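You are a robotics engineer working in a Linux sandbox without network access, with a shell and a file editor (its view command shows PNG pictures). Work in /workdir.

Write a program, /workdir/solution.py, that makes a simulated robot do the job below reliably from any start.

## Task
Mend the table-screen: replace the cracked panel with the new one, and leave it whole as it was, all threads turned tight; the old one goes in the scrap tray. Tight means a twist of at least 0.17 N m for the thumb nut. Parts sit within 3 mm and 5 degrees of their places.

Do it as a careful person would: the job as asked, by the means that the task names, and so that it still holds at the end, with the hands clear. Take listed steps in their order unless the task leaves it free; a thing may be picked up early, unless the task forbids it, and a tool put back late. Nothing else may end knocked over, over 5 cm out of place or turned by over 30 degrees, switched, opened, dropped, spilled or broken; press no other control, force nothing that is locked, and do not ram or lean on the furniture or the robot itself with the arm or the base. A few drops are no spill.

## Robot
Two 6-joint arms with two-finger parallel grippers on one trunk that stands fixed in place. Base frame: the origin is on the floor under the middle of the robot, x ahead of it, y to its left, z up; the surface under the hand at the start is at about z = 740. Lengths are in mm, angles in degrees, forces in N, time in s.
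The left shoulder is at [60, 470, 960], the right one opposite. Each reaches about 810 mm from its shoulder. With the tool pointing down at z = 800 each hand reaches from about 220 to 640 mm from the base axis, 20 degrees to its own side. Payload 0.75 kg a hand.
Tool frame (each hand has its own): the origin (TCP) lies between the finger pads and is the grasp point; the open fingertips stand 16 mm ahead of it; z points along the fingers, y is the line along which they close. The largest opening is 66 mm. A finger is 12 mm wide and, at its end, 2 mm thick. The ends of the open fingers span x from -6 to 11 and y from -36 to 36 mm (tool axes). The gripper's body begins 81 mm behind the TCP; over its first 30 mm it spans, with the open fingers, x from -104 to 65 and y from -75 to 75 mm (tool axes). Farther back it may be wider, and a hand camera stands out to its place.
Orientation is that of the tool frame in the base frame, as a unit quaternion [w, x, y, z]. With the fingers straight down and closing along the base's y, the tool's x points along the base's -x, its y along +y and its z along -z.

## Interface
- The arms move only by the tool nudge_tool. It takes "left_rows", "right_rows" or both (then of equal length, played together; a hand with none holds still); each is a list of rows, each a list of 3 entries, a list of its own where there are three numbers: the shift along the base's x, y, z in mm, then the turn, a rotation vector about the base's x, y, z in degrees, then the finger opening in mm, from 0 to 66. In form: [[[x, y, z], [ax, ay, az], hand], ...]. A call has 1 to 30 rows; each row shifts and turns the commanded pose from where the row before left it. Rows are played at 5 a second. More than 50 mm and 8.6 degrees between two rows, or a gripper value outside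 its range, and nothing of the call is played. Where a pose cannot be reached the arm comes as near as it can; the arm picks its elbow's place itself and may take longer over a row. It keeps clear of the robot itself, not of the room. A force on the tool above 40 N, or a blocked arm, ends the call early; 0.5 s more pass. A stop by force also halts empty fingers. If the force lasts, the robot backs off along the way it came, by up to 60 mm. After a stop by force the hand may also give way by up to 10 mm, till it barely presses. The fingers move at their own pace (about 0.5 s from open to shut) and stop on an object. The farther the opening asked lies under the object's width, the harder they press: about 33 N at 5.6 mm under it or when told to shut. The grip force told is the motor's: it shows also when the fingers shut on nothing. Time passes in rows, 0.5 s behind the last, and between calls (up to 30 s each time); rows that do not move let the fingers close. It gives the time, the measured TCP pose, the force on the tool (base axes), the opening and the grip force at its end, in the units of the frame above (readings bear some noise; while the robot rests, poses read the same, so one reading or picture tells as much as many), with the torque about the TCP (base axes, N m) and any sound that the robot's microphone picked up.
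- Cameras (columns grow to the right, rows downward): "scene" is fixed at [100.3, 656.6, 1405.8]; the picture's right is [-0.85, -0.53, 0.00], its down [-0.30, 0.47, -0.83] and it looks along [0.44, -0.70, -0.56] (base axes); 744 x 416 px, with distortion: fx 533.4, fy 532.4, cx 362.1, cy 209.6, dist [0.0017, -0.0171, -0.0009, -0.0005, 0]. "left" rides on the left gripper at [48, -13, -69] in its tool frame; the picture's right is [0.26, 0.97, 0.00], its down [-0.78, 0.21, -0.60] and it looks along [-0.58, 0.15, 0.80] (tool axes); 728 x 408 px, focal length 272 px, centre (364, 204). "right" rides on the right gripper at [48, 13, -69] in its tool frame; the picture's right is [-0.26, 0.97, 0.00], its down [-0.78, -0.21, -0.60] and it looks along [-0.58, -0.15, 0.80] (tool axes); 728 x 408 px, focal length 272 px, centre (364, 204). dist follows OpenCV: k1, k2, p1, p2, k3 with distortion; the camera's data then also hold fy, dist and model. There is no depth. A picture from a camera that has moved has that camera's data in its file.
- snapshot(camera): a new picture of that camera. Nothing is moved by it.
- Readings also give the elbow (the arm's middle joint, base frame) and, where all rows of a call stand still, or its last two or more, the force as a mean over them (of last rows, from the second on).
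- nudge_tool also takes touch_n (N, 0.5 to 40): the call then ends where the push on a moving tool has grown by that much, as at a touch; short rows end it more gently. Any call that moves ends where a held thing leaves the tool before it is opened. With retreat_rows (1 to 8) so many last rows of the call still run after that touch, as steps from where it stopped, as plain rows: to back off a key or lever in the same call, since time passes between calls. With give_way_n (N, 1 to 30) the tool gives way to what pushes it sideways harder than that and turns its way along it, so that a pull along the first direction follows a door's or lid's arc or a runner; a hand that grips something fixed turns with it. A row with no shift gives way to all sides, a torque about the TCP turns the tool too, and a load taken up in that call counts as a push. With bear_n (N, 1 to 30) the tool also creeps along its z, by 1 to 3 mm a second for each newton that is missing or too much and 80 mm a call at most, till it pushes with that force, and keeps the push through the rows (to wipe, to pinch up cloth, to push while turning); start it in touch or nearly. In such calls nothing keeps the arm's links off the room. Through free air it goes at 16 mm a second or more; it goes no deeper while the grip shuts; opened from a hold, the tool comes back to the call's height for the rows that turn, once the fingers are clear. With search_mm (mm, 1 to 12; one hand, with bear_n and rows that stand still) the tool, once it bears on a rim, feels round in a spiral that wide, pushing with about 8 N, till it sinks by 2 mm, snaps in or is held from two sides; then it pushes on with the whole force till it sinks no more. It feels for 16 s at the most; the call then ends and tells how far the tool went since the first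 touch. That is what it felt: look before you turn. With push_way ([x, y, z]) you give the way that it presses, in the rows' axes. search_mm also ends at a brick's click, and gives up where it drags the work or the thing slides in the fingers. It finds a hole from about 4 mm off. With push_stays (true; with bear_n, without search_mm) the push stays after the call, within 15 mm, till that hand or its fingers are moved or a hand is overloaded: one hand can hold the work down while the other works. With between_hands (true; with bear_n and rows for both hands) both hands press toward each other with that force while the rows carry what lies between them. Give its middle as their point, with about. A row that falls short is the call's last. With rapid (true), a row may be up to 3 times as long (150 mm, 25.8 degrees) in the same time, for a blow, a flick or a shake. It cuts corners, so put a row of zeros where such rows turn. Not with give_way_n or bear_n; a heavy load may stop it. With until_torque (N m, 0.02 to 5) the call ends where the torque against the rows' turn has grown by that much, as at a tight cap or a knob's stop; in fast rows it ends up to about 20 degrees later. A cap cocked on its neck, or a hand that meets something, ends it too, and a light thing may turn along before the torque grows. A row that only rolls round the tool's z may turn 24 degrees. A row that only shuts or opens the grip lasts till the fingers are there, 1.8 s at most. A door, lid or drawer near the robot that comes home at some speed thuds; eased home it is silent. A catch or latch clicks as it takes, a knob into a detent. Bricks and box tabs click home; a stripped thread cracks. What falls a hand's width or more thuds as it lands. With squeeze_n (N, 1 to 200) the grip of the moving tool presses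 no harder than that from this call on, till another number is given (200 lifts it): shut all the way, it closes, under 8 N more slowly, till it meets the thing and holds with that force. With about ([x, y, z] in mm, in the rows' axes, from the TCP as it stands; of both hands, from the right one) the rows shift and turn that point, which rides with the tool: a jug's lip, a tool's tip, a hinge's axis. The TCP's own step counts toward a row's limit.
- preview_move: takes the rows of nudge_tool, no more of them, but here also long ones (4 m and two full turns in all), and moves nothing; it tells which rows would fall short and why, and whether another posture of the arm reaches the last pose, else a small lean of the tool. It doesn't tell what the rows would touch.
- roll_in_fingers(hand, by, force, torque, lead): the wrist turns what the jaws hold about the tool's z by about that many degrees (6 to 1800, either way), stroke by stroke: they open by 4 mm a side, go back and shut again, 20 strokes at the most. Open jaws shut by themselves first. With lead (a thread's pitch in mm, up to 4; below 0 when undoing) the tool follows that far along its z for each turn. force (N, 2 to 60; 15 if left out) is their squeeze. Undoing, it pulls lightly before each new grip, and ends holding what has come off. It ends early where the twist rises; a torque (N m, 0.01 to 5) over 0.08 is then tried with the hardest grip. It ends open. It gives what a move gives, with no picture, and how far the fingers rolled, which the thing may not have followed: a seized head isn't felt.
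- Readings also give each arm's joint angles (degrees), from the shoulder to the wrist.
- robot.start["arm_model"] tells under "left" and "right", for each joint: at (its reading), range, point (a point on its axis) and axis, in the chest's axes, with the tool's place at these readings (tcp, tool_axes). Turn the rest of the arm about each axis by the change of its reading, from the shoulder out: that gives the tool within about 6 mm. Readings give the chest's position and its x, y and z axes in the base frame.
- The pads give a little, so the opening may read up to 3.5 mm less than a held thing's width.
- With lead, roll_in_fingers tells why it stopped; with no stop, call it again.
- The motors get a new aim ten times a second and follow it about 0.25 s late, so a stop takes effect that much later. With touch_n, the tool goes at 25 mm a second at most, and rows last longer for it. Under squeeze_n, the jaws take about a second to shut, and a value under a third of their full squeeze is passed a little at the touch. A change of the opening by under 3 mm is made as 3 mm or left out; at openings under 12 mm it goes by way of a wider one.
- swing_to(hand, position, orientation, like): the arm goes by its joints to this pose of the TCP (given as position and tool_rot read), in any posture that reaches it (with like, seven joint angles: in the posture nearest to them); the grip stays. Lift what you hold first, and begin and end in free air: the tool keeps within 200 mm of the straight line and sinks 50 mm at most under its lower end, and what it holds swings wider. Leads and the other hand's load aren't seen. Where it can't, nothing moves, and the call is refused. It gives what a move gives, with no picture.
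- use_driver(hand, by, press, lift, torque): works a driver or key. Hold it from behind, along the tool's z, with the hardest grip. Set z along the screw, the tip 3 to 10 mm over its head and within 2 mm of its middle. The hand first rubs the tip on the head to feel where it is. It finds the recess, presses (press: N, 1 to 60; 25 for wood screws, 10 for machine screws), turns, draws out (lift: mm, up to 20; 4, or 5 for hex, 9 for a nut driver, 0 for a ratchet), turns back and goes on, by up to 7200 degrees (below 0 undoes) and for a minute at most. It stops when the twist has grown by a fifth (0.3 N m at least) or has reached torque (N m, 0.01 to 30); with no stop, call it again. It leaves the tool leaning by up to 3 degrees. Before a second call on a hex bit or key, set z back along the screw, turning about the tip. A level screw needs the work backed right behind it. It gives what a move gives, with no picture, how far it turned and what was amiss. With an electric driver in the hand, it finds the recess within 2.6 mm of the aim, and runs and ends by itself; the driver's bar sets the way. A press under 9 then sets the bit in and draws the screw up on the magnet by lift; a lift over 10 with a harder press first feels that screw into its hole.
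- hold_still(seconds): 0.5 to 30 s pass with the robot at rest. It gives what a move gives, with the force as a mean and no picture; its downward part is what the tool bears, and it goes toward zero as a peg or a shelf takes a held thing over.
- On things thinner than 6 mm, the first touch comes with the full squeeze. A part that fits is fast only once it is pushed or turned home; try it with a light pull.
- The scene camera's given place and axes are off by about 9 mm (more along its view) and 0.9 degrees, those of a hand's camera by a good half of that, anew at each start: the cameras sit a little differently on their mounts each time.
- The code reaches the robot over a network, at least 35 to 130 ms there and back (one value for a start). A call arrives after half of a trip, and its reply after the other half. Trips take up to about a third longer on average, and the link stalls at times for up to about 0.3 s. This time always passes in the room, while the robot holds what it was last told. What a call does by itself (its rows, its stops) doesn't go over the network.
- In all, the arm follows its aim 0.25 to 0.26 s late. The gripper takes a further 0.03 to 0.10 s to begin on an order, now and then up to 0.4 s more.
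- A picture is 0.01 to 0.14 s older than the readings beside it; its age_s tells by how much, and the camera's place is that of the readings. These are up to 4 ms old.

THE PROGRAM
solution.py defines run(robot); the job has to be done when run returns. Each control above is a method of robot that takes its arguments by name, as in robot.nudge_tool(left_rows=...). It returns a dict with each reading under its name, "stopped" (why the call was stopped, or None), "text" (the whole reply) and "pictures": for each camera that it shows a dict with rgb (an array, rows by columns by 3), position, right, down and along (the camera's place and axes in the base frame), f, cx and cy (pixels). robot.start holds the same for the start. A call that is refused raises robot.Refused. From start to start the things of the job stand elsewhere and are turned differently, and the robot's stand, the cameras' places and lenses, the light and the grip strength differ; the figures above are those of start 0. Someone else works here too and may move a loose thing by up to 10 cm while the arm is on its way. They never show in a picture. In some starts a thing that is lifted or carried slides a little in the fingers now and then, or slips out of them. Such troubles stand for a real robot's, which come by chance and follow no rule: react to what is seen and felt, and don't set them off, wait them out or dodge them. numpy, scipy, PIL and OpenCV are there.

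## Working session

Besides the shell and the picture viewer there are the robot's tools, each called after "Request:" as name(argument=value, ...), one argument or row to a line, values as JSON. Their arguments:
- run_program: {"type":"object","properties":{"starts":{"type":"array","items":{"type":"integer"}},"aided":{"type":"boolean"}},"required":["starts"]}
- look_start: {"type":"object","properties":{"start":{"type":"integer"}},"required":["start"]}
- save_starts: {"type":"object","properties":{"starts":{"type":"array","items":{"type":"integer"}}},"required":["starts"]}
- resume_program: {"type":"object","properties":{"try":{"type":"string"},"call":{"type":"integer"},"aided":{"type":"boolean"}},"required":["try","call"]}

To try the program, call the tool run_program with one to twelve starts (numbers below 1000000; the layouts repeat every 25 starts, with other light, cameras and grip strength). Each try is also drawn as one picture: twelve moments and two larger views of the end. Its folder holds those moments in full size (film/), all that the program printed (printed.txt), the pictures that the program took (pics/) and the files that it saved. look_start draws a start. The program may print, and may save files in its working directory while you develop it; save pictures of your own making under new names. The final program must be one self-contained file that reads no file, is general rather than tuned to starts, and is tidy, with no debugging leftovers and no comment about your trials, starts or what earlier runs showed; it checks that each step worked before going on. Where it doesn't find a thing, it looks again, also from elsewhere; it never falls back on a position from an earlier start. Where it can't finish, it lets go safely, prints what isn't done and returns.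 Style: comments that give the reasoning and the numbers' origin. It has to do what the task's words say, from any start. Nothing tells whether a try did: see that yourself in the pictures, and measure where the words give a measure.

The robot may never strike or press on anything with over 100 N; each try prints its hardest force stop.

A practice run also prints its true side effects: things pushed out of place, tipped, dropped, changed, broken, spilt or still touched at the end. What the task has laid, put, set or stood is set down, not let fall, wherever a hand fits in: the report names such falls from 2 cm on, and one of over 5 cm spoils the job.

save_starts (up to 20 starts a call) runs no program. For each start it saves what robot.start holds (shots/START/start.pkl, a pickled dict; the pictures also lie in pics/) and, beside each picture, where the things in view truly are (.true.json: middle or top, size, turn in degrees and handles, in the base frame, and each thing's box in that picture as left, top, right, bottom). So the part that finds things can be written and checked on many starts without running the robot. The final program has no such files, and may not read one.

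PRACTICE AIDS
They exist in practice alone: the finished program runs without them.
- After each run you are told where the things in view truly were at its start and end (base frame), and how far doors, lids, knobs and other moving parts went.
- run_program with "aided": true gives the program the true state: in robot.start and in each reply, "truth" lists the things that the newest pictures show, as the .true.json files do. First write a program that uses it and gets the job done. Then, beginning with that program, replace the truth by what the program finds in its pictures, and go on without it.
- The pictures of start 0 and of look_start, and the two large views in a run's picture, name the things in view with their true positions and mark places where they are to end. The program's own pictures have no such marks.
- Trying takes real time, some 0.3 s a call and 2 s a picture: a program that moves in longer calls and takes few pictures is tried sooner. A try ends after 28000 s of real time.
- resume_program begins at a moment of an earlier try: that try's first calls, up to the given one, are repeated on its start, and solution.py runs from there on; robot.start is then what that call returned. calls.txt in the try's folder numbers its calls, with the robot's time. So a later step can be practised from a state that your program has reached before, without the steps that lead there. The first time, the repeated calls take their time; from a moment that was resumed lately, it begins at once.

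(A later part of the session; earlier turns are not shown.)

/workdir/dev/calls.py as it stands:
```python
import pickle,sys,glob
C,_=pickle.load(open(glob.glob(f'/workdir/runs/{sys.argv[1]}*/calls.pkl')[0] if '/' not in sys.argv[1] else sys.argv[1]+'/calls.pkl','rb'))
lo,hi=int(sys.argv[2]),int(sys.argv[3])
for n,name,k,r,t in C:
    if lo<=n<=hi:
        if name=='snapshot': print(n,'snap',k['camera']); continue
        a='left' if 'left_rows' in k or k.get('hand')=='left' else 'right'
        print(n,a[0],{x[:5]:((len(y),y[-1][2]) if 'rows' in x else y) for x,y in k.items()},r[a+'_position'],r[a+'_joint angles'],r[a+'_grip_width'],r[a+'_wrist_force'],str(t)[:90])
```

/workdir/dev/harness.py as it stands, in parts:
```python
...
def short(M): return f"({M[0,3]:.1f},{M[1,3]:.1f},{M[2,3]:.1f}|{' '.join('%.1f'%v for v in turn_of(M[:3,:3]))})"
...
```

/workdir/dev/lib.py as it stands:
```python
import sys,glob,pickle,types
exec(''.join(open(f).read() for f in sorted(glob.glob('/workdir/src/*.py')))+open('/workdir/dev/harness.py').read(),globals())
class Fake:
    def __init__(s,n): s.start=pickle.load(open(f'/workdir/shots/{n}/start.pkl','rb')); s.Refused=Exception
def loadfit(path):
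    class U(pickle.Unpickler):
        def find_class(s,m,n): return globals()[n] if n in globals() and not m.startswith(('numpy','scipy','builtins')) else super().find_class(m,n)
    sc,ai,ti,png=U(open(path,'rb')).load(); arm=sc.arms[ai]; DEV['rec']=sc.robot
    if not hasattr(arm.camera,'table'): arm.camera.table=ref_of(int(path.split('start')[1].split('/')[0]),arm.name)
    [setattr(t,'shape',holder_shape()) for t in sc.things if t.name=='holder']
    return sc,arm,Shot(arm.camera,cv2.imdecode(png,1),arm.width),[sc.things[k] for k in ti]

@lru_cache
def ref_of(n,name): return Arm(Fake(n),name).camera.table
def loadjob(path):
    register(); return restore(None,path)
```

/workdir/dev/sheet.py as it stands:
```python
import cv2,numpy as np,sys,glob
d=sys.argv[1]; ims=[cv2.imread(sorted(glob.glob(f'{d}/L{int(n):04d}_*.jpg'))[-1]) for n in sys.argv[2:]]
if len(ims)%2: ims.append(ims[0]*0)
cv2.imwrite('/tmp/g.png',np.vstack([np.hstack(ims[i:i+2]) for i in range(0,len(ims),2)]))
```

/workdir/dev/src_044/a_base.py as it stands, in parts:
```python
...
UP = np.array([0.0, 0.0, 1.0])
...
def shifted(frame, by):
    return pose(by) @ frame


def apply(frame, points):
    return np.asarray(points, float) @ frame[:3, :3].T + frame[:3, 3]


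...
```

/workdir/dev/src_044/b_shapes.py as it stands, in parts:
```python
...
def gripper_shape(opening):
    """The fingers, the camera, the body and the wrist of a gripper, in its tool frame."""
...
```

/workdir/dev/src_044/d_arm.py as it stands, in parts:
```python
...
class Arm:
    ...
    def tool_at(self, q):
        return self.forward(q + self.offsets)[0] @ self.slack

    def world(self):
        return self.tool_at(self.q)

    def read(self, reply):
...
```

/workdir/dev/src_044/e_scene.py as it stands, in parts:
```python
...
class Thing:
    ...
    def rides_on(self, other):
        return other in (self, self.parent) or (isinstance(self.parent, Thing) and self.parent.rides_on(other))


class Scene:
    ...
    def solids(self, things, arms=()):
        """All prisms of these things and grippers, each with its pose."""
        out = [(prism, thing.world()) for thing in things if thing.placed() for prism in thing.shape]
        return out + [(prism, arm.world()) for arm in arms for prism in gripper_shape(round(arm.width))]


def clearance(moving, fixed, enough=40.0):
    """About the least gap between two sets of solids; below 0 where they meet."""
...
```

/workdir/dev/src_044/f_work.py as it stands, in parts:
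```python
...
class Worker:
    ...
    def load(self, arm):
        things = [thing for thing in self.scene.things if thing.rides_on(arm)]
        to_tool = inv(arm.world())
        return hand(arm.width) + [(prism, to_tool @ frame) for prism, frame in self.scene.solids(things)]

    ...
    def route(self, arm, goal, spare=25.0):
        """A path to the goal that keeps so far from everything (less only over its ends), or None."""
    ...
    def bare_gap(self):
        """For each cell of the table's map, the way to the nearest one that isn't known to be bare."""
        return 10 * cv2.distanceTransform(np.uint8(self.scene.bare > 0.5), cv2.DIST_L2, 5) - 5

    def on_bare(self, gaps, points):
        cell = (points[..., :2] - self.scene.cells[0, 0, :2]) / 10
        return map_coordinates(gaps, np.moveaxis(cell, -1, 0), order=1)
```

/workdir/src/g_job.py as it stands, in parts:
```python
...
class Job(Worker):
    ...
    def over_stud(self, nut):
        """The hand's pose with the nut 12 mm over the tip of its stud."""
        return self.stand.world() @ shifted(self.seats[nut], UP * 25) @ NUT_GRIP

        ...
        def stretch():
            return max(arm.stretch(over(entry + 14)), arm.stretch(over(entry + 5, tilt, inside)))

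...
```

View /tmp/g.png

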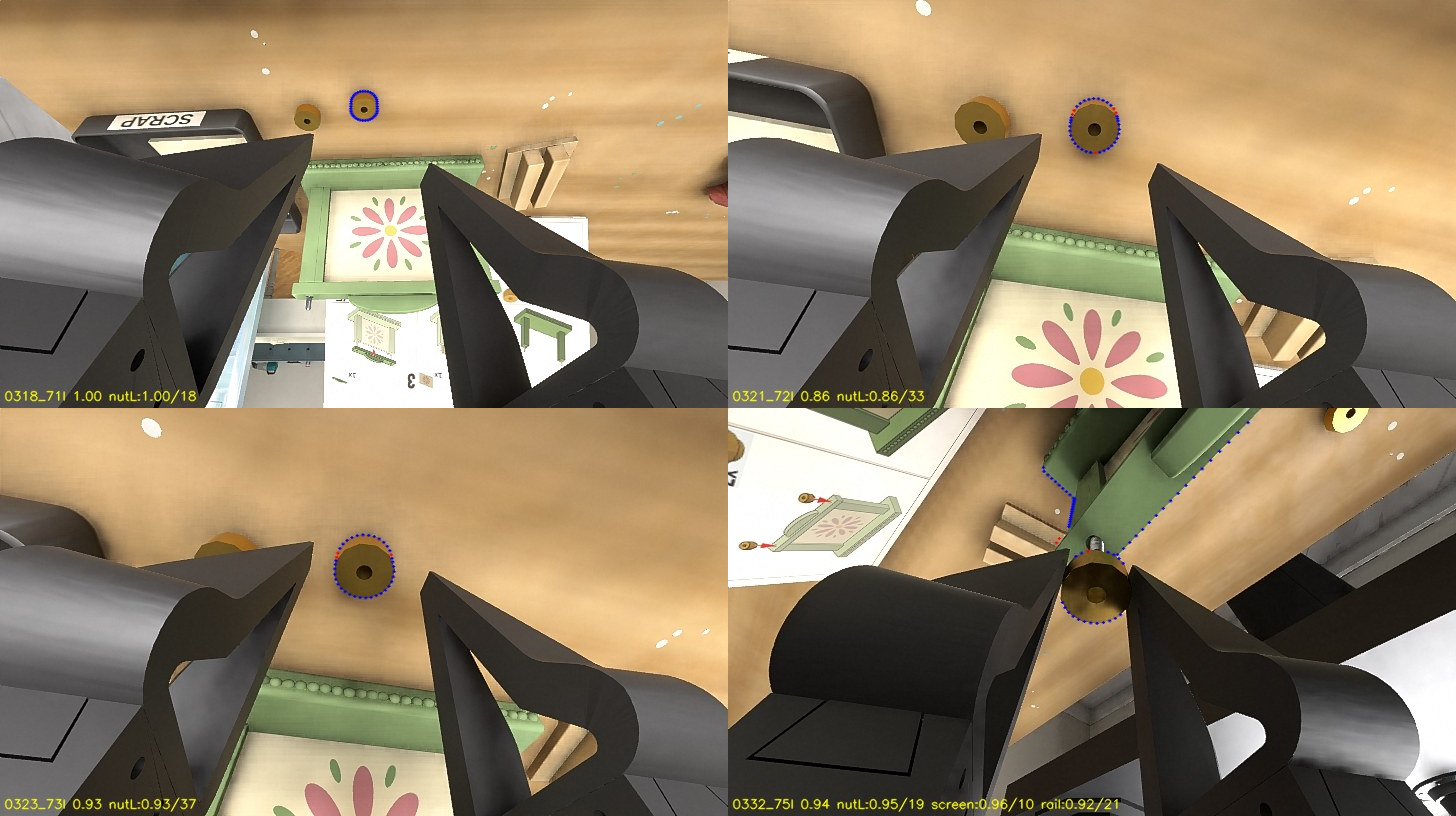

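```bash
cd /workdir; cat > /tmp/t.py <<'E'
exec(open('/workdir/dev/lib.py').read())
job=loadjob('/workdir/runs/045_start120/ck_328.pkl'); arm=job.arms[0]
rail=job.scene.solids([job.rail]); 
print(short(arm.world()),short(job.stand.world()))
def gaps(t): return [round(clearance([(p,t)],rail),1) for p in gripper_shape(24)[:4]]
for dz in (-40,-20,0,20): print(dz,gaps(shifted(arm.world(),UP*dz)))
path=job.route(arm,job.over_stud(job.nuts[0]))
for q in path: t=arm.tool_at(q); print(short(t),gaps(t))
C,_=pickle.load(open('/workdir/runs/045_start120/calls.pkl','rb'))
for n,name,k,r,t in C:
    if n in(328,329): print(k)
E
OMP_NUM_THREADS=1 python3 /tmp/t.py; python3 - <<'E'
import cv2,numpy as np
a=cv2.imread('/workdir/runs/045_start120/film/09_713s.png'); b=cv2.imread('/workdir/runs/045_start120/film/10_987s.png'); print(a.shape)
cv2.imwrite('/tmp/g.png',np.hstack([a,b]))
E
```

```text
(318.7,-34.1,796.0|0.9 -180.0 -0.3) (440.9,-2.8,741.3|0.0 -0.4 2.7)
-40 [np.float64(15.0), np.float64(4.1), 40.0, 40.0]
-20 [np.float64(4.4), np.float64(4.1), 40.0, 40.0]
0 [np.float64(4.3), np.float64(10.7), 40.0, 40.0]
20 [np.float64(4.3), np.float64(16.0), 40.0, 40.0]
(317.8,-32.4,812.3|0.9 -180.0 -0.3) [np.float64(5.1), np.float64(12.9), 40.0, 40.0]
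(316.0,-29.0,845.0|0.9 -180.0 -0.3) [np.float64(15.1), 40.0, 40.0, 40.0]
(314.3,-25.5,877.7|0.9 -180.0 -0.3) [40.0, 40.0, 40.0, 40.0]
(312.5,-22.1,910.4|0.9 -180.0 -0.3) [40.0, 40.0, 40.0, 40.0]
(310.8,-18.7,943.1|0.9 -180.0 -0.3) [40.0, 40.0, 40.0, 40.0]
(309.9,-17.0,959.4|0.9 -180.0 -0.3) [40.0, 40.0, 40.0, 40.0]
(309.5,-16.3,966.0|0.9 -180.0 -0.3) [40.0, 40.0, 40.0, 40.0]
(323.1,-8.5,963.2|-1.2 180.0 0.3) [40.0, 40.0, 40.0, 40.0]
(349.5,8.5,957.8|-1.9 179.9 0.2) [40.0, 40.0, 40.0, 40.0]
(374.6,27.2,952.3|-2.5 179.8 0.1) [40.0, 40.0, 40.0, 40.0]
(398.3,47.4,946.7|-3.1 179.7 0.1) [40.0, 40.0, 40.0, 40.0]
(420.6,69.1,941.2|-3.8 179.6 0.0) [40.0, 40.0, 40.0, 40.0]
(431.2,80.5,938.4|-4.1 179.6 0.0) [40.0, 40.0, 40.0, 40.0]
(435.3,85.1,937.3|-4.2 179.5 0.0) [40.0, 40.0, 40.0, 40.0]
{'left_rows': [[[2.0, -3.9, 11.2], [-0.98, -0.55, 0.02], 0.0], [[-0.1, 0.3, 6.2], [0.0, -0.0, 0.02], 0.0], [[-0.2, 0.5, 12.6], [0.0, -0.02, 0.05], 0.0], [[-0.1, 0.5, 12.5], [0.0, -0.02, 0.06], 0.0], [[-0.1, 0.3, 6.2], [0.0, -0.01, 0.03], 0.0], [[-0.1, 0.1, 2.6], [0.0, 0.0, 0.01], 0.0], [[0.0, -0.0, -0.0], [0.0, 0.0, 0.0], 0.0], [[-1.5, 3.2, -12.1], [1.06, 0.51, -0.01], 0.0]]}
{'left_rows': [[[-0.3, -0.2, 6.4], [-0.3, -0.17, -0.22], 0.0], [[-1.1, 2.3, 16.2], [0.01, -0.02, 0.06], 0.0], [[-0.7, 1.8, 36.4], [-0.64, -0.33, 0.14], 0.0], [[-2.2, 4.8, 32.4], [0.01, -0.02, 0.16], 0.0], [[-2.2, 4.9, 32.5], [0.01, -0.01, 0.18], 0.0], [[-2.3, 4.8, 32.4], [0.0, 0.01, 0.21], 0.0], [[-1.1, 2.5, 16.1], [0.0, 0.01, 0.12], 0.0], [[0.1, 3.5, 2.5], [0.74, 0.17, 0.04], 0.0], [[14.5, 6.6, -2.6], [-0.25, -0.29, 0.16], 0.0], [[27.1, 16.9, -5.5], [0.19, -0.25, 0.35], 0.0], [[25.9, 18.6, -5.6], [0.21, -0.23, 0.35], 0.0], [[24.5, 20.2, -5.7], [0.23, -0.22, 0.34], 0.0], [[23.1, 21.8, -5.6], [0.24, -0.21, 0.34], 0.0], [[10.9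, 11.4, -2.9], [0.12, -0.1, 0.17], 0.0], [[4.3, 4.6, -1.1], [0.05, -0.04, 0.07], 0.0], [[-0.0, 0.0, -0.0], [0.0, 0.0, 0.0], 0.0], [[-0.8, -1.5, -7.3], [0.46, 0.66, 0.04], 0.0]]}
(400, 640, 3)
```

View /tmp/g.png

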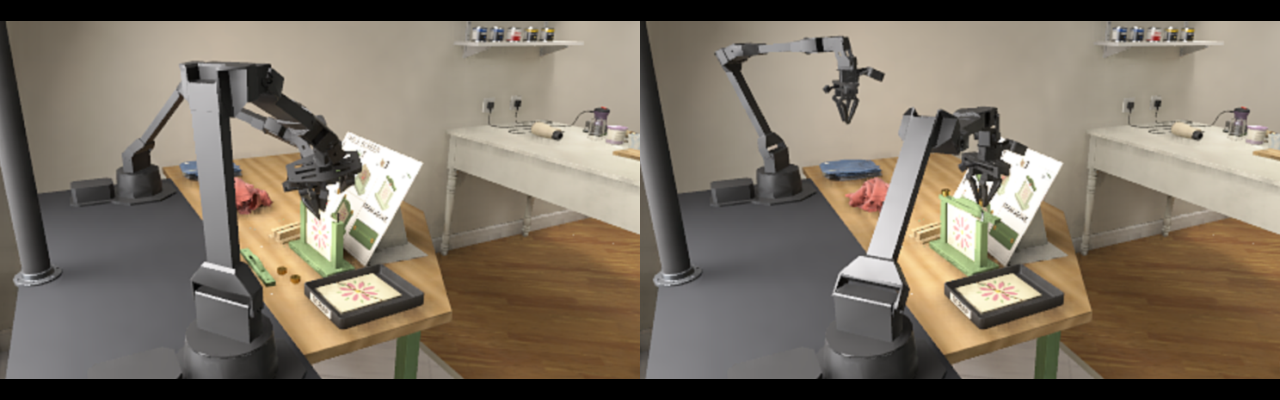

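```bash
cd /workdir; cut -c1-170 runs/045_start111/log.txt | grep -v 'CHECKP\|  fit\|twist\|stroke\|lies' | head -40; cat > /tmp/t.py <<'E'
exec(open('/workdir/dev/lib.py').read())
job=loadjob('/workdir/runs/045_start111/ck_494.pkl'); arm=job.arms[1]; nut=job.nuts[1]
for t in job.scene.things: print(t.name,short(t.world()))
stand=job.stand; here=stand.world(); gaps=job.bare_gap()
others = job.scene.solids([thing for thing in job.scene.things if not thing.rides_on(stand) and thing is not job.leaflet])
for dy in range(-50,31,10):
  row=[]
  for dx in range(-190,-90,10):
    where=shifted(job.leaflet.world(),(dx,dy,0)); stand.pose=where
    way = [(stand.shape[2], shifted(where, part * (here - where)[:3, 3])) for part in (0, 0.25, 0.5, 0.75)]
    row.append('%3d/%3d/%2d'%(arm.stretch(job.over_stud(nut)),job.on_bare(gaps, apply(where, [(-30, 0, 0)]))[0],clearance(way,others,30)))
  print(round(where[1,3]),' '.join(row))
im=cv2.resize(np.uint8(job.scene.bare*255),None,fx=8,fy=8,interpolation=0); cv2.imwrite('/tmp/g.png',im[::-1,::-1])
E
OMP_NUM_THREADS=1 python3 /tmp/t.py
```

```text
[0 0s] DROPS {}
[12 11s] STEP survey
[34 107s] STEP draw_near
[44 169s] slid (360.3,123.8,740.6|0.2 -0.1 -1.8) to (351.7,127.4,740.0|-0.0 -0.0 0.2)
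[46 173s] slid (357.5,123.0,740.7|0.3 -0.2 -1.8) to (351.7,127.4,740.0|-0.0 -0.0 0.2)
[48 177s] slid (344.6,129.3,741.2|0.2 -0.4 -0.5) to (351.7,127.4,740.0|-0.0 -0.0 0.2)
[50 180s] slid (344.7,129.0,740.8|0.1 -0.4 -0.6) to (351.7,127.4,740.0|-0.0 -0.0 0.2)
[55 186s] STEP unscrew left thumb nut
[71 233s] loosen 4 (343.0,126.4,740.5|-0.1 -0.2 0.2) 0.030064139690885103
[109 319s] STEP park left
[109 319s] park at (260.0,-70.0,740.0|0.0 0.0 0.0)
[114 352s] touch at (260.8,-71.5,741.9|-0.5 -0.1 0.1)
[118 357s] STEP unscrew right thumb nut
[135 392s] loosen 4 (346.2,126.7,740.8|0.1 -0.2 -0.4) 0.009481923052715814
[171 471s] STEP park left
[171 471s] park at (340.0,420.0,740.0|0.0 0.0 90.0)
[178 491s] touch at (341.2,420.0,740.3|-0.2 -0.3 89.9)
[182 496s] STEP lift_rail
[192 524s] STEP park left
[192 524s] park at (290.0,460.0,740.0|0.0 0.0 0.0)
[194 533s] TROUBLE the left arm was stopped in row 21 (left hand): the held thing left the tool; the commanded pose is now the measured one
[194 533s] STEP recover
[202 552s] STEP pull_old
[215 589s] STEP lay_in_tray right
[215 589s] laying (24, 70) -90 [11, 40, 18, 7, 18, 40]
[225 622s] foot (0.6,73.5,8.4|16.2 15.7 -88.6)
[232 642s] STEP fetch new panel
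[244 675s] STEP set_in left
[255 722s] seen [ -0.15   0.03  -0.08   0.44   0.16 131.52] [131.73 131.31]
[258 727s] seen [  3.83   0.05   0.04  -0.43   3.57 130.18] [124.8  135.55]
[260 731s] seen [  4.22   0.18   0.16  -0.2    4.72 119.73] [113.8  125.66]
[263 739s] seen [ -0.11   0.18  -0.07   0.79  -0.01 107.71] [107.87 107.56]
[265 744s] seen [ 0.5   0.24  0.15  0.45  1.34 59.8 ] [59.09 60.5 ]
[267 749s] seen [ 0.09 -0.17  0.17  0.69  0.31 -0.93] [-1.05 -0.8 ]
[271 754s] free [-0.05  0.01  0.03  0.3  -0.06 -0.44]
[271 754s] STEP fetch rail
[280 787s] STEP set_in left
[290 822s] seen [ 0.64  0.07  0.16  0.07  0.58 36.65] [35.75 37.56]
[292 825s] seen [-0.36 -0.53  0.14  0.29 -0.49 30.11] [30.61 29.61]
[298 834s] seen [-0.06 -0.19  0.13  0.53  0.4  17.61] [17.69 17.53]
screen (337.9,119.7,740.1|-0.0 -0.0 3.8)
rail (338.1,118.9,879.9|-0.3 -0.6 3.6)
left thumb nut (332.4,207.8,892.1|-0.1 -0.0 3.8)
right thumb nut (343.8,31.9,894.4|-0.0 -0.0 3.8)
cracked panel (406.1,-14.4,747.0|74.8 65.5 -74.8)
new panel (338.4,119.5,760.0|-0.2 -0.2 3.8)
holder (395.2,318.3,747.9|0.0 -0.0 95.7)
scrap tray (396.7,-87.3,739.8|-0.0 -0.0 -6.9)
leaflet (441.7,147.4,740.0|-0.0 -0.0 0.2)
97 545/ -5/-10 549/ -5/-10 553/ -3/-13 556/  6/-13 560/ 16/-13 565/ 23/-13 569/ 14/-13 574/  6/-13 578/  3/-13 583/  9/-13
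107 554/ -5/-3 558/ -5/-5 561/ -3/-6 565/  6/-6 569/ 16/-6 573/ 24/-6 577/ 20/-6 582/ 14/-6 586/ 12/-6 591/ 15/-6
117 563/ -5/ 4 566/ -5/ 4 570/ -3/ 3 574/  6/ 3 578/ 16/ 3 582/ 25/ 3 586/ 28/ 3 590/ 23/ 3 595/ 22/ 3 599/ 24/ 3
127 572/ -5/ 7 575/ -5/ 7 579/ -3/ 7 582/  6/ 7 586/ 16/ 7 590/ 26/ 7 595/ 33/ 7 599/ 33/ 7 603/ 32/ 7 608/ 34/ 7
137 581/ -5/10 584/ -5/ 9 588/ -3/ 9 591/  6/ 9 595/ 16/ 9 599/ 26/ 9 603/ 36/ 9 607/ 42/ 9 612/ 42/ 9 616/ 44/ 9
147 590/ -5/11 593/ -5/11 596/ -3/12 600/  6/11 604/ 16/12 608/ 26/12 612/ 36/11 616/ 46/12 620/ 52/11 625/ 54/11
157 599/ -5/14 602/ -5/14 605/ -3/14 609/  6/14 613/ 16/14 616/ 26/14 620/ 36/14 625/ 46/14 629/ 56/14 633/ 63/14
167 608/ -5/16 611/ -5/16 614/ -3/16 618/  6/16 621/ 16/15 625/ 26/ 5 629/ 36/ 5 633/ 46/ 5 637/ 56/ 5 642/ 66/ 5
177 617/ -5/18 620/ -5/18 623/ -3/18 627/  6/11 630/ 16/ 9 634/ 26/ 5 638/ 36/ 0 642/ 46/ 0 646/ 56/ 0 650/ 66/ 0
```

```bash
cd /workdir; cut -c1-170 runs/045_start101/log.txt | grep -v 'CHECKP\|twist\|stroke\|lies' | grep -B8 -A3 'TROUBLE the left' | head -30;  cut -c1-170 runs/045_start101/log.txt | grep -v 'CHECKP\|  fit\|twist\|stroke\|lies\|seen \[' | cut -c1-150| head -90
```

```text
[79 245s]   fit l 0.74 screen:0.45/47 rail:0.82/39 nutL:0.81/37 old:0.95/37 s1.2 screen(387.2,99.3,740.5|0.0 0.0 -2.6)
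[85 258s]   fit l 0.78 screen:0.54/49 rail:0.85/40 nutL:0.84/37 old:0.97/37 s1.0 screen(387.4,99.3,740.6|0.0 0.0 -2.2)
[91 272s]   fit l 0.77 screen:0.50/46 rail:0.81/42 nutL:0.82/38 old:1.00/37 s1.0 screen(387.5,99.6,740.6|0.0 0.0 -2.3)
[97 286s]   fit l 0.79 screen:0.53/48 rail:0.81/41 nutL:0.89/37 old:1.00/37 s1.0 screen(387.0,100.1,740.7|0.0 0.0 -2.4)
[102 300s]   fit l 0.79 screen:0.57/48 rail:0.82/39 nutL:0.89/37 old:0.95/37 s1.1 screen(386.3,101.0,740.7|0.0 0.0 -2.0)
[110 314s]   fit l 0.87 nutL:1.00/23 screen:0.42/17 rail:0.96/32 old:1.00/15 s1.2 nutL(0.3,0.2,18.7|-0.0 -179.9 0.7) screen(386.2,100.9,740.5|0.0 0.0 -1.9)
[110 314s] STEP park left
[110 314s] park at (370.0,300.0,740.0|0.0 0.0 0.0)
[114 336s] TROUBLE the left arm was stopped in row 7 (left hand): the force on the tool passed its limit at 40 N (the readings are from after the stop); the commanded pos
[114 336s] STEP recover
[119 344s]   fit r 0.97 screen:0.99/63 rail:0.93/49 nutR:0.98/17 old:1.00/26 s1.2 screen(383.8,102.4,740.8|0.1 -0.0 -2.2)
[119 344s] STEP park left
[0 0s] DROPS {'nutR-': None}
[12 12s] STEP survey
[31 99s] STEP draw_near
[45 166s] slid (387.6,104.9,740.9|0.4 0.2 -1.9) to (379.3,106.9,740.0|-0.0 -0.0 0.1)
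[47 171s] slid (383.0,103.8,741.5|0.6 0.1 -1.6) to (379.3,106.9,740.0|-0.0 -0.0 0.1)
[52 178s] STEP unscrew left thumb nut
[69 220s] loosen 4 (386.5,99.8,740.2|0.0 -0.0 -2.6) 0.01684906214594436
[110 314s] STEP park left
[110 314s] park at (370.0,300.0,740.0|0.0 0.0 0.0)
[114 336s] TROUBLE the left arm was stopped in row 7 (left hand): the force on the tool passed its limit at 40 N (the readings are from after the stop
[114 336s] STEP recover
[119 344s] STEP park left
[119 344s] park at (370.0,300.0,740.0|0.0 0.0 90.0)
[125 368s] touch at (371.1,299.5,739.1|-0.4 -0.2 90.0)
[129 372s] STEP unscrew right thumb nut
[149 419s] loosen 4 (386.9,101.5,740.3|0.1 -0.0 -2.0) 0.0315700635955638
[192 510s] STEP park left
[192 510s] park at (320.0,300.0,740.0|0.0 0.0 0.0)
[193 522s] TEST DROP nutR- 0.8760044566266922 (321.9,300.1,875.3|0.1 -0.1 -0.0)
[195 524s] TROUBLE test drop
[195 524s] STEP recover
[201 533s] STEP fetch_nut right thumb nut
[206 550s] lie 0 [0.89 0.91 0.96 1.35] [25 24  1  0] [([374.0, 295.0, 750.0], 14.0, 50), ([324.0, 297.0, 747.0], -28.0, 0)]
[209 576s] lie 0 [1.65 1.71 2.02 2.7 ] [27 28  1  0] [([374.0, 295.0, 750.0], 14.0, 50), ([324.0, 297.0, 747.0], -28.0, 0)]
[211 590s] lie 0 [2.52 2.6  3.09 4.03] [28 27  1  0] [([374.0, 295.0, 750.0], 14.0, 50), ([324.0, 297.0, 747.0], -28.0, 0)]
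[211 590s] grip left 44 (321.9,300.1,759.0|-0.0 -180.0 -0.0) off 0.0
[219 621s] STEP park left
[219 621s] park at (320.0,300.0,740.0|0.0 0.0 0.0)
[225 634s] touch at (320.1,299.8,739.7|-0.0 -0.2 0.0)
[229 638s] STEP lift_rail
[240 667s] STEP park left
[240 667s] park at (350.0,440.0,740.0|0.0 0.0 0.0)
[249 687s] touch at (350.0,440.2,740.0|0.0 0.1 -0.2)
[253 691s] STEP pull_old
[267 733s] STEP lay_in_tray right
[267 733s] laying (24, 70) -90 [24, 40, 18, 7, 18, 40]
[273 753s] foot (-1.3,69.0,3.2|16.0 -15.3 89.0)
[279 770s] STEP fetch new panel
[312 896s] STEP set_in left
[342 979s] free [-0.04  0.01 -0.01  0.07 -0.06 -1.2 ]
[342 979s] STEP fetch rail
[352 1016s] STEP set_in left
[379 1078s] free [-0.1  -0.03 -0.17 -0.12  0.35 -0.21]
[379 1078s] STEP fetch_nut left thumb nut
[382 1094s] grip left 44 (373.2,296.1,759.1|0.0 180.0 0.0) off 0.0
[390 1111s] STEP start_nut left
[397 1125s] hover [  0.18  -0.13 131.22  -0.61   0.02  16.12]
[399 1129s] settled [ -0.3    0.46 131.17  -0.38  -0.15  17.12]
[400 1132s] lowered [ -0.52   0.55 131.23   0.92   0.89   2.88]
[408 1145s] TROUBLE the screen isn't seen where it should be
[408 1145s] STEP recover
[414 1161s] STEP fetch_nut right thumb nut
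[416 1168s] grip left 44 (321.0,300.1,759.0|-0.0 -180.0 -0.0) off 0.0
[424 1185s] STEP start_nut left
[431 1198s] hover [ -0.65   0.45 116.55  -0.4   -1.24  21.27]
[435 1204s] settled [ -0.17   0.17 116.56  -0.93   0.07  15.61]
[436 1207s] lowered [ -1.05   0.49 116.61   0.46  -0.43   9.81]
[471 1280s] STEP tighten left thumb nut
[492 1325s] TROUBLE the screen isn't seen where it should be
[492 1325s] STEP recover
[503 1352s] STEP tighten left thumb nut
[522 1394s] TROUBLE the screen isn't seen where it should be
[522 1394s] STEP recover
[533 1421s] STEP tighten left thumb nut
[552 1465s] TROUBLE the screen isn't seen where it should be
[552 1465s] STEP recover
[563 1493s] STEP tighten left thumb nut
[583 1538s] TROUBLE the screen isn't seen where it should be
[583 1538s] EST tray(422.2,-145.8,739.6|-0.0 0.0 0.4)
```

```bash
cd /workdir; head -24 runs/045_start101/log.txt | cut -c1-180;  python3 dev/calls.py runs/045_start101 110 126 | cut -c1-200; python3 dev/sheet.py runs/045_start101 21 31 79 129 206 282
```

```text
[0 0s] DROPS {'nutR-': None}
[12 12s] CHECKPOINT 12
[12 12s] STEP survey
[16 32s]   fit r 0.97 screen:0.99/48 rail:0.95/49 nutL:0.90/11 nutR:0.97/19 old:1.00/21 s0.9 screen(494.1,91.4,740.0|-0.0 0.0 -0.0)
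[18 42s]   fit r 0.93 screen:0.93/58 rail:0.93/36 nutL:0.85/11 nutR:0.92/21 old:0.97/18 s1.3 screen(493.4,92.9,740.0|0.0 0.0 0.0)
[21 57s]   fit l 0.92 screen:0.87/58 rail:1.00/35 nutL:0.94/22 nutR:0.85/11 old:0.97/18 s1.1 screen(489.4,96.2,740.0|0.0 -0.0 0.4)
[23 70s]   fit l 0.95 screen:0.99/42 rail:0.92/51 nutL:0.94/16 nutR:0.85/12 old:1.00/21 s1.5 screen(489.3,96.9,740.0|-0.0 -0.0 0.1)
[26 81s]   fit r 1.00 tray:1.00/27 s0.7 tray(422.8,-146.1,740.0|0.0 0.0 -0.0)
[29 92s]   fit l FAIL 0.46 new:0.46/80 s1.0 new(214.0,386.0,748.0|0.0 0.0 174.0)
[31 99s]   fit l 0.61 new:0.61/58 s0.7 new(211.7,331.5,748.0|0.0 0.0 0.3)
[31 99s] CHECKPOINT 31
[31 99s] STEP draw_near
[34 139s]   fit r 0.96 screen:0.96/65 rail:0.98/57 nutL:0.94/11 nutR:0.85/17 old:1.00/26 s1.2 screen(488.0,97.4,740.0|0.0 -0.0 0.1)
[38 151s]   fit r 1.00 screen:1.00/9 rail:1.00/7 nutR:1.00/22 s1.1 screen(487.6,98.4,740.0|0.0 -0.0 0.6)
[45 166s]   fit r 0.74 screen:0.98/6 rail:0.40/2 nutR:0.67/24 s1.3 screen(-20.4,0.5,137.9|97.1 97.6 45.4)
[45 166s] slid (387.6,104.9,740.9|0.4 0.2 -1.9) to (379.3,106.9,740.0|-0.0 -0.0 0.1)
[47 171s]   fit r 0.73 screen:0.90/5 rail:0.40/2 nutR:0.67/24 s1.3 screen(-20.6,0.6,137.9|97.0 97.4 45.4)
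[47 171s] slid (383.0,103.8,741.5|0.6 0.1 -1.6) to (379.3,106.9,740.0|-0.0 -0.0 0.1)
[52 178s]   fit r 0.94 screen:0.96/10 rail:1.00/7 nutR:0.91/22 s1.0 screen(383.3,102.3,740.1|0.0 -0.0 -1.9)
[52 178s] CHECKPOINT 52
[52 178s] STEP unscrew left thumb nut
[55 198s]   fit l 0.99 screen:1.00/59 rail:1.00/58 nutL:0.96/15 nutR:1.00/9 old:0.97/25 s1.0 screen(384.6,101.5,740.0|0.0 -0.0 -2.5)
[58 204s]   fit l 0.94 screen:0.89/15 rail:0.94/48 nutL:0.92/35 old:0.97/35 s1.7 screen(385.8,100.3,740.1|0.0 -0.0 -2.5)
[65 215s]   fit l 0.74 screen:0.53/46 rail:0.76/37 nutL:0.76/37 old:0.95/37 s1.2 screen(386.6,100.1,740.2|0.0 -0.0 -2.4)
110 snap left
111 l {'left_': (30, 0.0)} [371.5, 298.2, 804.3] [28.6, 18.3, 0.0, 119.5, 0.8, 41.3, 26.9] 22.2 [1.9, 0.1, 3.1] []
112 l {'left_': (1, 0.0)} [371.3, 298.0, 804.3] [28.6, 18.3, 0.0, 119.5, 0.8, 41.3, 26.8] 22.2 [-0.2, 0.2, -0.9] []
113 l {'left_': (8, 0.0)} [375.4, 290.5, 790.6] [29.3, 20.3, 0.0, 119.8, 1.2, 36.9, 26.2] 22.1 [1.6, -1.9, 2.0] ['stops so far: 1, the hardest at 40 N', 'stopped in row 7 (left hand): the force on the
114 l {'hand': 'left', 'posit': [378.84132798906626, 288.5187762882113, 795.9283837519711], 'orien': [0.027409242084226387, 0.01840738930562744, 0.9992217962514767, -0.0215801613360946], 'like': [29.2
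115 l {'left_': (1, 0.0)} [375.4, 290.5, 790.7] [29.3, 20.3, 0.0, 119.9, 1.2, 36.9, 26.2] 22.1 [0.6, -1.0, 3.1] ['stops so far: 1, the hardest at 40 N']
116 r {'right': (1, 44.0)} [234.2, -332.0, 1082.4] [37.3, -25.5, 0.0, 110.6, 1.3, 95.3, 38.7] 43.8 [0.2, 0.2, -0.8] ['stops so far: 1, the hardest at 40 N']
117 r {'right': (1, 44.0)} [234.1, -332.1, 1082.4] [37.3, -25.5, 0.0, 110.6, 1.3, 95.3, 38.7] 43.8 [0.5, 1.3, -0.1] ['stops so far: 1, the hardest at 40 N']
118 r {'right': (16, 44.0)} [249.5, 56.4, 988.9] [79.4, 32.4, 0.0, 61.2, -27.8, 74.7, 56.2] 43.8 [-1.2, -7.0, -2.9] ['stops so far: 1, the hardest at 40 N']
119 snap right
120 l {'left_': (26, 0.0)} [370.2, 298.3, 803.5] [28.7, 18.4, 0.0, 119.5, 0.8, 41.4, 116.7] 22.1 [-1.1, 0.9, 0.1] ['stops so far: 1, the hardest at 40 N']
121 l {'left_': (8, 0.0)} [371.5, 298.6, 770.5] [28.7, 23.6, 0.0, 119.7, 0.6, 36.2, 116.7] 22.1 [-1.6, 2.7, -1.9] ['stops so far: 1, the hardest at 40 N']
122 l {'left_': (3, 0.0)} [371.4, 297.6, 766.3] [28.7, 24.2, 0.0, 119.9, 0.8, 35.1, 116.5] 22.1 [-0.7, -0.7, 0.2] ['stops so far: 1, the hardest at 40 N']
123 l {'left_': (3, 0.0)} [371.8, 298.0, 762.1] [28.7, 24.9, 0.0, 119.9, 0.5, 34.3, 116.9] 22.1 [2.1, -1.6, -0.5] ['stops so far: 1, the hardest at 40 N']
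124 l {'left_': (3, 0.0)} [372.8, 297.5, 759.3] [28.7, 25.4, 0.0, 119.9, 0.5, 33.5, 116.8] 22.1 [1.0, -1.5, 0.3] ['stops so far: 1, the hardest at 40 N']
125 l {'left_': (3, 0.0)} [372.9, 297.7, 758.3] [28.7, 25.5, 0.0, 119.9, 0.5, 33.3, 116.8] 22.1 [-1.3, 0.2, 8.5] ['stops so far: 1, the hardest at 40 N']
126 l {'left_': (1, 0.0)} [372.9, 297.6, 758.4] [28.7, 25.5, 0.0, 119.9, 0.5, 33.4, 116.8] 22.1 [-1.9, 1.0, 1.7] ['stops so far: 1, the hardest at 40 N']
```

View /tmp/g.png

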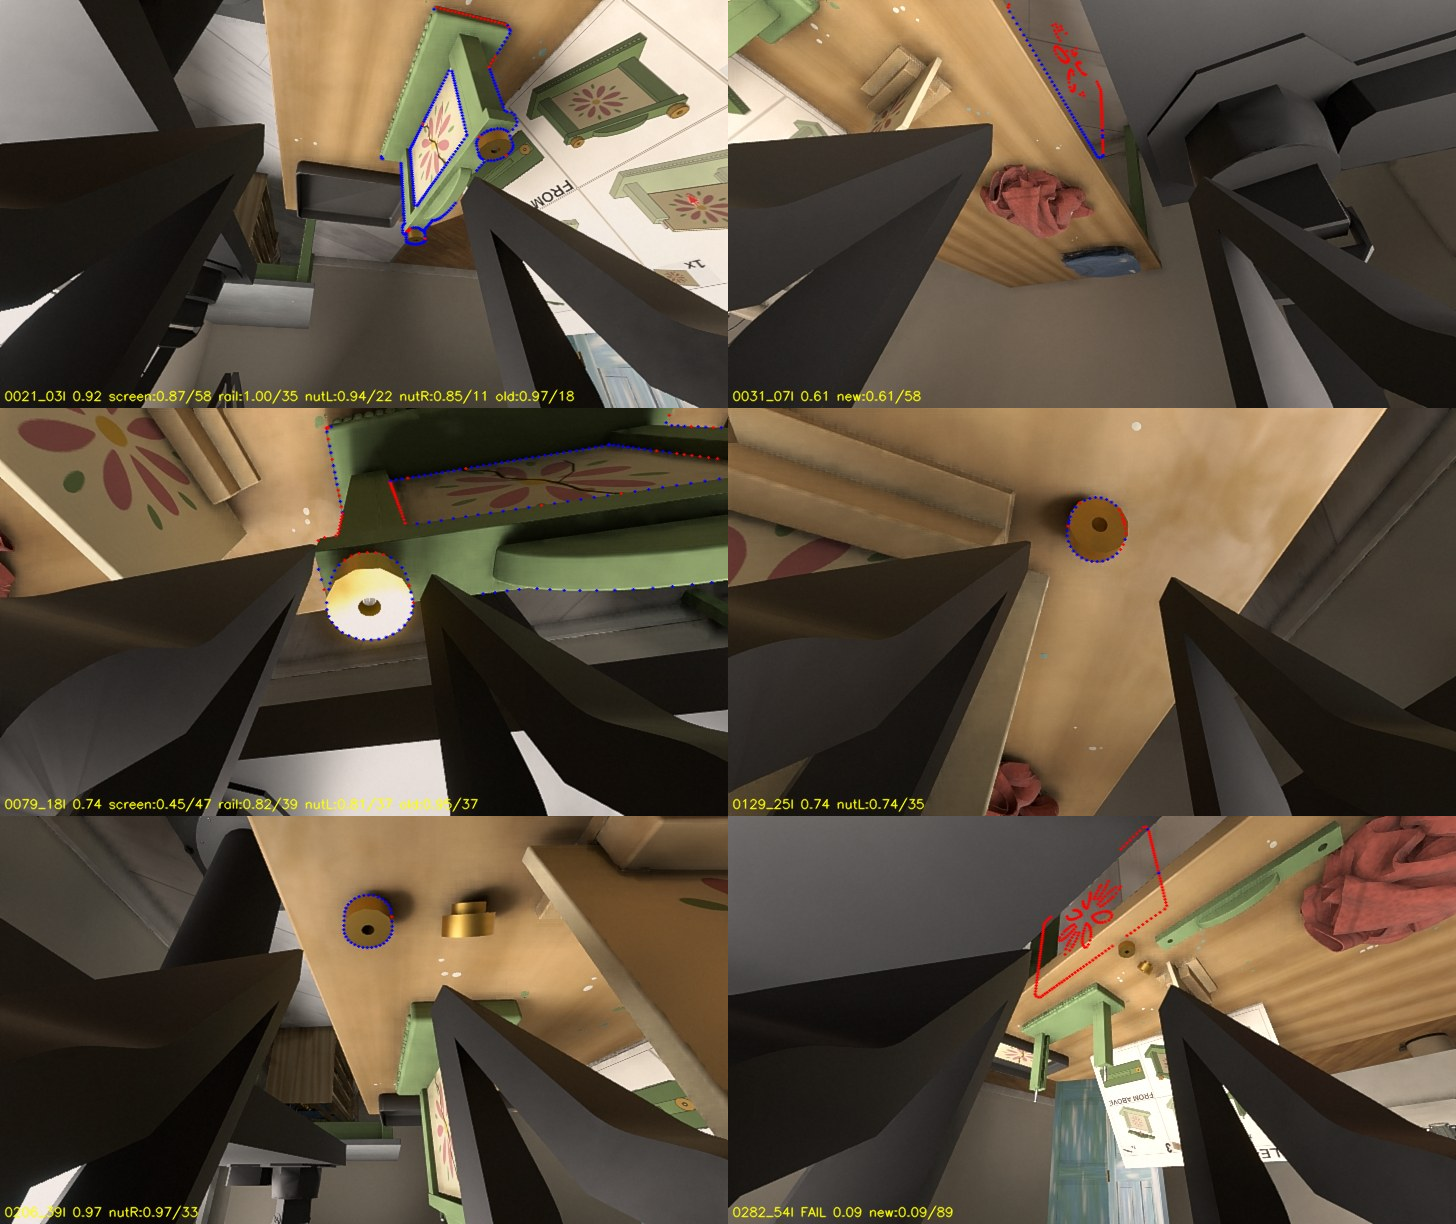

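```bash
cd /workdir; cut -c1-170 runs/045_start103/log.txt | grep -v 'CHECKP\|twist\|stroke\|lies' | awk '/STEP lift_rail/{p=1} p' | grep -v 'seen \[' | cut -c1-150 | head -70; grep -h "left the tool" runs/0[34]*/printed.txt | wc -l; for f in $(grep -l "left the tool" runs/0[34]*/log.txt); do echo $f; grep -v '  fit\|CHECK' $f | grep -B3 "left the tool" | cut -c1-110; done
```

```text
[220 550s] STEP lift_rail
[223 558s]   fit r 0.99 screen:1.00/59 rail:0.96/47 old:1.00/25 s0.4 screen(439.5,-30.2,739.6|0.1 0.2 1.8)
[226 567s]   fit r 0.99 screen:0.56/3 rail:1.00/28 s0.8 screen(440.2,-29.4,739.8|0.0 0.2 2.1)
[231 577s]   fit r 1.00 rail:1.00/57 screen:0.06/0 s0.8 rail(1.8,0.2,18.0|116.4 116.8 20.4) screen(440.2,-29.5,739.8|0.0 0.2 2.1)
[231 577s] STEP park right
[231 577s] park at (280.0,-40.0,740.0|0.0 0.0 180.0)
[238 600s] touch at (280.3,-40.0,745.0|0.2 -0.1 -180.0)
[242 604s]   fit r 0.88 rail:0.88/81 s0.6 rail(280.3,-40.5,740.0|0.0 0.0 -179.8)
[242 604s] STEP pull_old
[244 611s]   fit r 0.89 tray:0.89/23 s1.2 tray(359.9,-297.3,740.0|-0.0 0.0 0.1)
[246 617s]   fit r 0.98 screen:0.97/70 old:1.00/53 s1.4 screen(439.0,-30.7,739.5|0.1 0.1 1.8)
[249 626s]   fit r 0.95 screen:0.92/26 old:0.97/32 s1.5 screen(440.6,-30.4,739.9|0.1 0.1 2.0)
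[253 637s] STEP lay_in_tray right
[253 637s] laying (24, 70) 90 [40, 40, 18, 8, 12, 24]
[255 647s]   fit r 0.78 tray:0.78/8 s1.2 tray(362.8,-298.1,739.9|-0.0 0.0 0.2)
[262 657s] foot (0.1,-70.2,4.3|-15.7 15.5 89.0)
[268 671s]   fit r 0.91 tray:0.91/23 s0.6 tray(361.0,-297.8,739.9|-0.0 0.0 0.1)
[268 671s] STEP fetch new panel
[271 679s]   fit l 1.00 new:1.00/83 s0.7 new(341.1,155.3,748.0|-0.1 0.0 103.2)
[274 688s]   fit l 0.96 new:0.96/27 s0.4 new(340.3,154.9,748.0|-0.1 0.0 103.1)
[278 698s] STEP set_in left
[283 718s]   fit r 0.97 new:0.97/119 screen:0.96/68 s1.9 new(-32.5,-0.4,103.0|-109.9 110.6 -29.5) screen(437.7,-31.7,740.2|0.1 0.1 1.3)
[285 726s]   fit r 0.97 new:0.96/95 screen:1.00/55 s2.3 new(-31.9,-0.5,102.9|-110.1 110.5 -29.3) screen(439.4,-31.8,739.9|0.2 0.0 2.0)
[288 731s]   fit r 0.94 new:0.95/96 screen:0.91/68 s2.2 new(-31.9,-0.6,102.4|-110.1 110.8 -29.4) screen(439.4,-31.7,740.2|0.2 0.1 1.9)
[291 735s]   fit r 0.97 new:0.96/95 screen:0.99/68 s1.4 new(-31.9,-0.7,102.1|-110.2 110.8 -29.3) screen(439.5,-31.4,740.5|0.1 0.1 2.0)
[293 740s]   fit r 0.95 new:0.93/89 screen:0.98/63 s1.3 new(-32.4,-0.8,101.9|-109.9 110.5 -29.3) screen(439.6,-31.2,740.7|0.1 0.0 2.0)
[296 747s]   fit r 0.98 new:0.97/80 screen:0.99/65 s1.2 new(-32.9,-0.7,101.8|-110.0 110.9 -29.6) screen(439.9,-31.5,740.8|0.2 -0.0 2.2)
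[298 753s]   fit r 0.98 new:0.95/61 screen:1.00/60 s0.7 new(-32.9,-0.6,101.9|-110.1 110.8 -29.5) screen(440.0,-31.9,740.8|0.2 0.1 2.2)
[300 759s]   fit r 0.99 new:1.00/31 screen:0.98/57 s1.0 new(-33.0,-0.4,101.9|-110.1 110.7 -29.5) screen(440.0,-32.3,740.9|0.2 0.1 2.3)
[304 765s]   fit r 0.95 screen:0.97/69 new:0.91/32 s0.5 screen(439.9,-32.3,740.9|0.2 0.1 2.3)
[304 765s] free [-0.01 -0.04 -0.01  0.08  0.   -0.19]
[304 765s] STEP fetch rail
[307 778s]   fit r 1.00 rail:1.00/82 s0.6 rail(279.5,-39.5,740.1|-0.0 0.0 180.0)
[310 789s]   fit r FAIL 0.06 rail:0.06/83 s1.0 rail(279.5,-39.5,740.1|-0.0 0.0 180.0)
[311 789s]   fit r FAIL 0.49 rail:0.49/86 s4.8 rail(279.5,-39.5,740.1|-0.0 0.0 180.0)
[311 789s] TROUBLE the rail isn't seen where it should be
[311 789s] STEP recover
[317 802s]   fit r 0.98 screen:0.97/69 new:1.00/54 s1.3 screen(438.9,-33.2,740.6|0.2 -0.0 1.9)
[317 802s] STEP fetch rail
[319 808s]   fit r FAIL 0.55 rail:0.55/87 s4.7 rail(279.5,-39.5,740.1|0.0 -0.0 -180.0)
[321 813s]   fit r 1.00 rail:1.00/76 s0.3 rail(260.3,33.4,740.0|0.0 0.0 0.1)
[325 826s]   fit l 1.00 rail:1.00/78 s1.7 rail(263.2,33.7,740.2|0.0 0.0 0.1)
[330 836s] TROUBLE the left arm was stopped in row 8 (left hand): the held thing left the tool; the commanded pose is now the measured one
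[330 836s] STEP recover
[337 850s]   fit r 0.98 screen:0.97/69 new:1.00/53 s0.6 screen(439.0,-33.4,740.3|0.1 -0.0 1.9)
[340 861s]   fit l 1.00 rail:1.00/66 s0.6 rail(264.1,36.0,740.0|-0.0 -0.0 0.2)
[340 861s] STEP fetch rail
[342 865s]   fit l 1.00 rail:1.00/73 s0.3 rail(263.8,35.4,739.9|0.0 -0.0 0.4)
[345 875s]   fit l 1.00 rail:1.00/76 s1.3 rail(263.9,33.5,740.2|0.0 -0.0 0.2)
[350 886s] STEP set_in left
[354 896s]   fit r 0.94 rail:0.94/51 screen:0.94/80 new:0.92/41 s1.9 rail(-1.5,0.5,23.1|-110.5 108.9 -28.6) screen(439.2,-33.3,740.4|0.2 -0.1 1.8)
[356 906s]   fit r 1.00 rail:1.00/41 screen:1.00/65 new:1.00/17 s3.3 rail(-1.4,-0.5,23.6|-109.5 109.6 -28.4) screen(439.7,-33.8,740.1|0.2 -0.1 2.1)
[359 912s]   fit r 0.94 rail:0.95/51 screen:0.97/78 new:0.87/34 s3.3 rail(-2.2,-0.3,24.6|-109.4 109.6 -28.8) screen(440.1,-34.0,739.7|0.3 -0.1 2.0)
[362 916s]   fit r 0.95 rail:0.93/51 screen:0.97/78 new:0.92/35 s1.6 rail(-2.4,-0.4,24.7|-109.6 109.6 -29.1) screen(440.5,-34.1,739.7|0.3 -0.1 2.0)
[368 925s]   fit r 0.97 rail:1.00/26 screen:0.97/71 new:0.91/15 s1.2 rail(-2.1,-0.5,24.8|-109.8 110.0 -29.0) screen(441.0,-34.3,739.7|0.3 -0.1 1.9)
[371 931s]   fit r 0.99 rail:1.00/47 screen:0.98/68 new:0.96/13 s0.8 rail(-2.1,-0.7,24.9|-109.8 110.3 -29.5) screen(441.3,-34.2,739.5|0.3 -0.1 1.9)
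[373 934s]   fit r 0.96 rail:0.98/44 screen:0.95/68 new:0.96/13 s0.5 rail(-2.1,-0.7,25.1|-109.8 110.2 -29.5) screen(441.4,-34.2,739.4|0.3 -0.1 1.9)
[375 938s]   fit r 0.95 rail:0.92/37 screen:0.97/58 new:1.00/12 s1.0 rail(-1.9,-0.9,25.3|-109.2 110.0 -29.6) screen(441.5,-34.3,739.5|0.4 -0.1 2.0)
[379 944s]   fit r 0.98 screen:0.98/59 rail:0.97/48 new:1.00/12 s1.8 screen(441.6,-34.2,739.4|0.3 -0.0 2.0)
[379 944s] free [-0.1   0.08  0.03  0.5  -0.61  0.18]
[379 944s] STEP fetch_nut left thumb nut
[382 959s]   fit l 1.00 nutL:1.00/18 s0.3 nutL(330.8,30.4,740.0|-0.0 -0.0 179.9)
[382 959s] grip left 44 (330.8,30.4,759.0|-127.3 127.3 0.0) off 0.0
[385 968s]   fit l 0.97 nutL:0.97/35 s0.4 nutL(330.6,29.7,740.0|0.0 0.0 -180.0)
[387 972s]   fit l 0.93 nutL:0.93/36 s0.6 nutL(330.9,29.7,739.9|0.0 0.0 -179.3)
[390 978s] STEP start_nut left
[392 986s]   fit l 0.97 nutL:1.00/21 screen:0.95/15 rail:0.93/43 new:1.00/34 s1.3 nutL(-0.1,-0.0,19.2|-0.0 -179.3 0.4) screen(441.7,-34.3,739.4|0.3 -0
[394 989s]   fit l 0.87 nutL:0.70/20 screen:1.00/8 rail:1.00/17 s1.5 nutL(-0.1,0.0,19.0|0.0 -179.5 0.4) screen(441.5,-34.4,739.3|0.3 0.0 1.9)
[396 993s]   fit l 0.96 nutL:0.90/21 screen:1.00/10 rail:1.00/15 s2.3 nutL(-0.1,0.0,19.0|0.0 -179.7 0.2) screen(441.3,-34.2,739.3|0.3 0.1 1.9)
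[396 993s] hover [  0.09   0.08 115.74   0.35  -0.15  16.13]
5
runs/033_start3/log.txt
[299 706s] lowered [ -0.67  -0.05 117.72  -0.38   0.35   5.71]
[300 706s] seen [ -0.58   0.08 117.49   0.28  -0.18   5.58]
[308 720s] started 157.07358640104815
[312 728s] TROUBLE the left arm was stopped in row 13 (left hand): the held thing left the tool; the commanded
runs/037_start16/log.txt
[78 194s] stroke 6 158.31 (443.2,-9.9,740.3|0.1 0.1 1.6)
[83 203s] STEP park left
[83 203s] park at (330.0,50.0,740.0|0.0 0.0 180.0)
[85 216s] TROUBLE the left arm was stopped in row 18 (left hand): the held thing left the tool; the commanded 
--
    ~~~~~~~~~^^^^^^
  File "solution.py", line 662, in send
    raise Trouble(f"the {self.name} arm was {reply['stopped']}")
solmod.Trouble: the left arm was stopped in row 18 (left hand): the held thing left the tool; the commanded po
runs/045_start103/log.txt
[178 410s] stroke 6 157.86 (440.3,-28.9,739.5|-0.0 0.3 1.8)
[183 419s] STEP park right
[183 419s] park at (340.0,-120.0,740.0|0.0 0.0 180.0)
[185 428s] TROUBLE the right arm was stopped in row 6 (right hand): the held thing left the tool; the commande
--
[311 789s] TROUBLE the rail isn't seen where it should be
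[311 789s] STEP recover
[317 802s] STEP fetch rail
[330 836s] TROUBLE the left arm was stopped in row 8 (left hand): the held thing left the tool; the commanded 
runs/045_start111/log.txt
[182 496s] STEP lift_rail
[192 524s] STEP park left
[192 524s] park at (290.0,460.0,740.0|0.0 0.0 0.0)
[194 533s] TROUBLE the left arm was stopped in row 21 (left hand): the held thing left the tool; the commanded
```

Request:
save_starts(
  starts=[220,221,222,223,224,225,226,227,228,229,230,231,232,233,234,235,236,237,238,239],
)

```text
shots/220: start.pkl, pics/000_scene.true.json, pics/000_right.true.json, pics/000_left.true.json
shots/221: start.pkl, pics/000_scene.true.json, pics/000_right.true.json, pics/000_left.true.json
shots/222: start.pkl, pics/000_scene.true.json, pics/000_right.true.json, pics/000_left.true.json
shots/223: start.pkl, pics/000_scene.true.json, pics/000_right.true.json, pics/000_left.true.json
shots/224: start.pkl, pics/000_scene.true.json, pics/000_right.true.json, pics/000_left.true.json
shots/225: start.pkl, pics/000_scene.true.json, pics/000_right.true.json, pics/000_left.true.json
shots/226: start.pkl, pics/000_scene.true.json, pics/000_right.true.json, pics/000_left.true.json
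shots/227: start.pkl, pics/000_scene.true.json, pics/000_right.true.json, pics/000_left.true.json
shots/228: start.pkl, pics/000_scene.true.json, pics/000_right.true.json, pics/000_left.true.json
shots/229: start.pkl, pics/000_scene.true.json, pics/000_right.true.json, pics/000_left.true.json
shots/230: start.pkl, pics/000_scene.true.json, pics/000_right.true.json, pics/000_left.true.json
shots/231: start.pkl, pics/000_scene.true.json, pics/000_right.true.json, pics/000_left.true.json
shots/232: start.pkl, pics/000_scene.true.json, pics/000_right.true.json, pics/000_left.true.json
shots/233: start.pkl, pics/000_scene.true.json, pics/000_right.true.json, pics/000_left.true.json
shots/234: start.pkl, pics/000_scene.true.json, pics/000_right.true.json, pics/000_left.true.json
shots/235: start.pkl, pics/000_scene.true.json, pics/000_right.true.json, pics/000_left.true.json
shots/236: start.pkl, pics/000_scene.true.json, pics/000_right.true.json, pics/000_left.true.json
shots/237: start.pkl, pics/000_scene.true.json, pics/000_right.true.json, pics/000_left.true.json
shots/238: start.pkl, pics/000_scene.true.json, pics/000_right.true.json, pics/000_left.true.json
shots/239: start.pkl, pics/000_scene.true.json, pics/000_right.true.json, pics/000_left.true.json
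```

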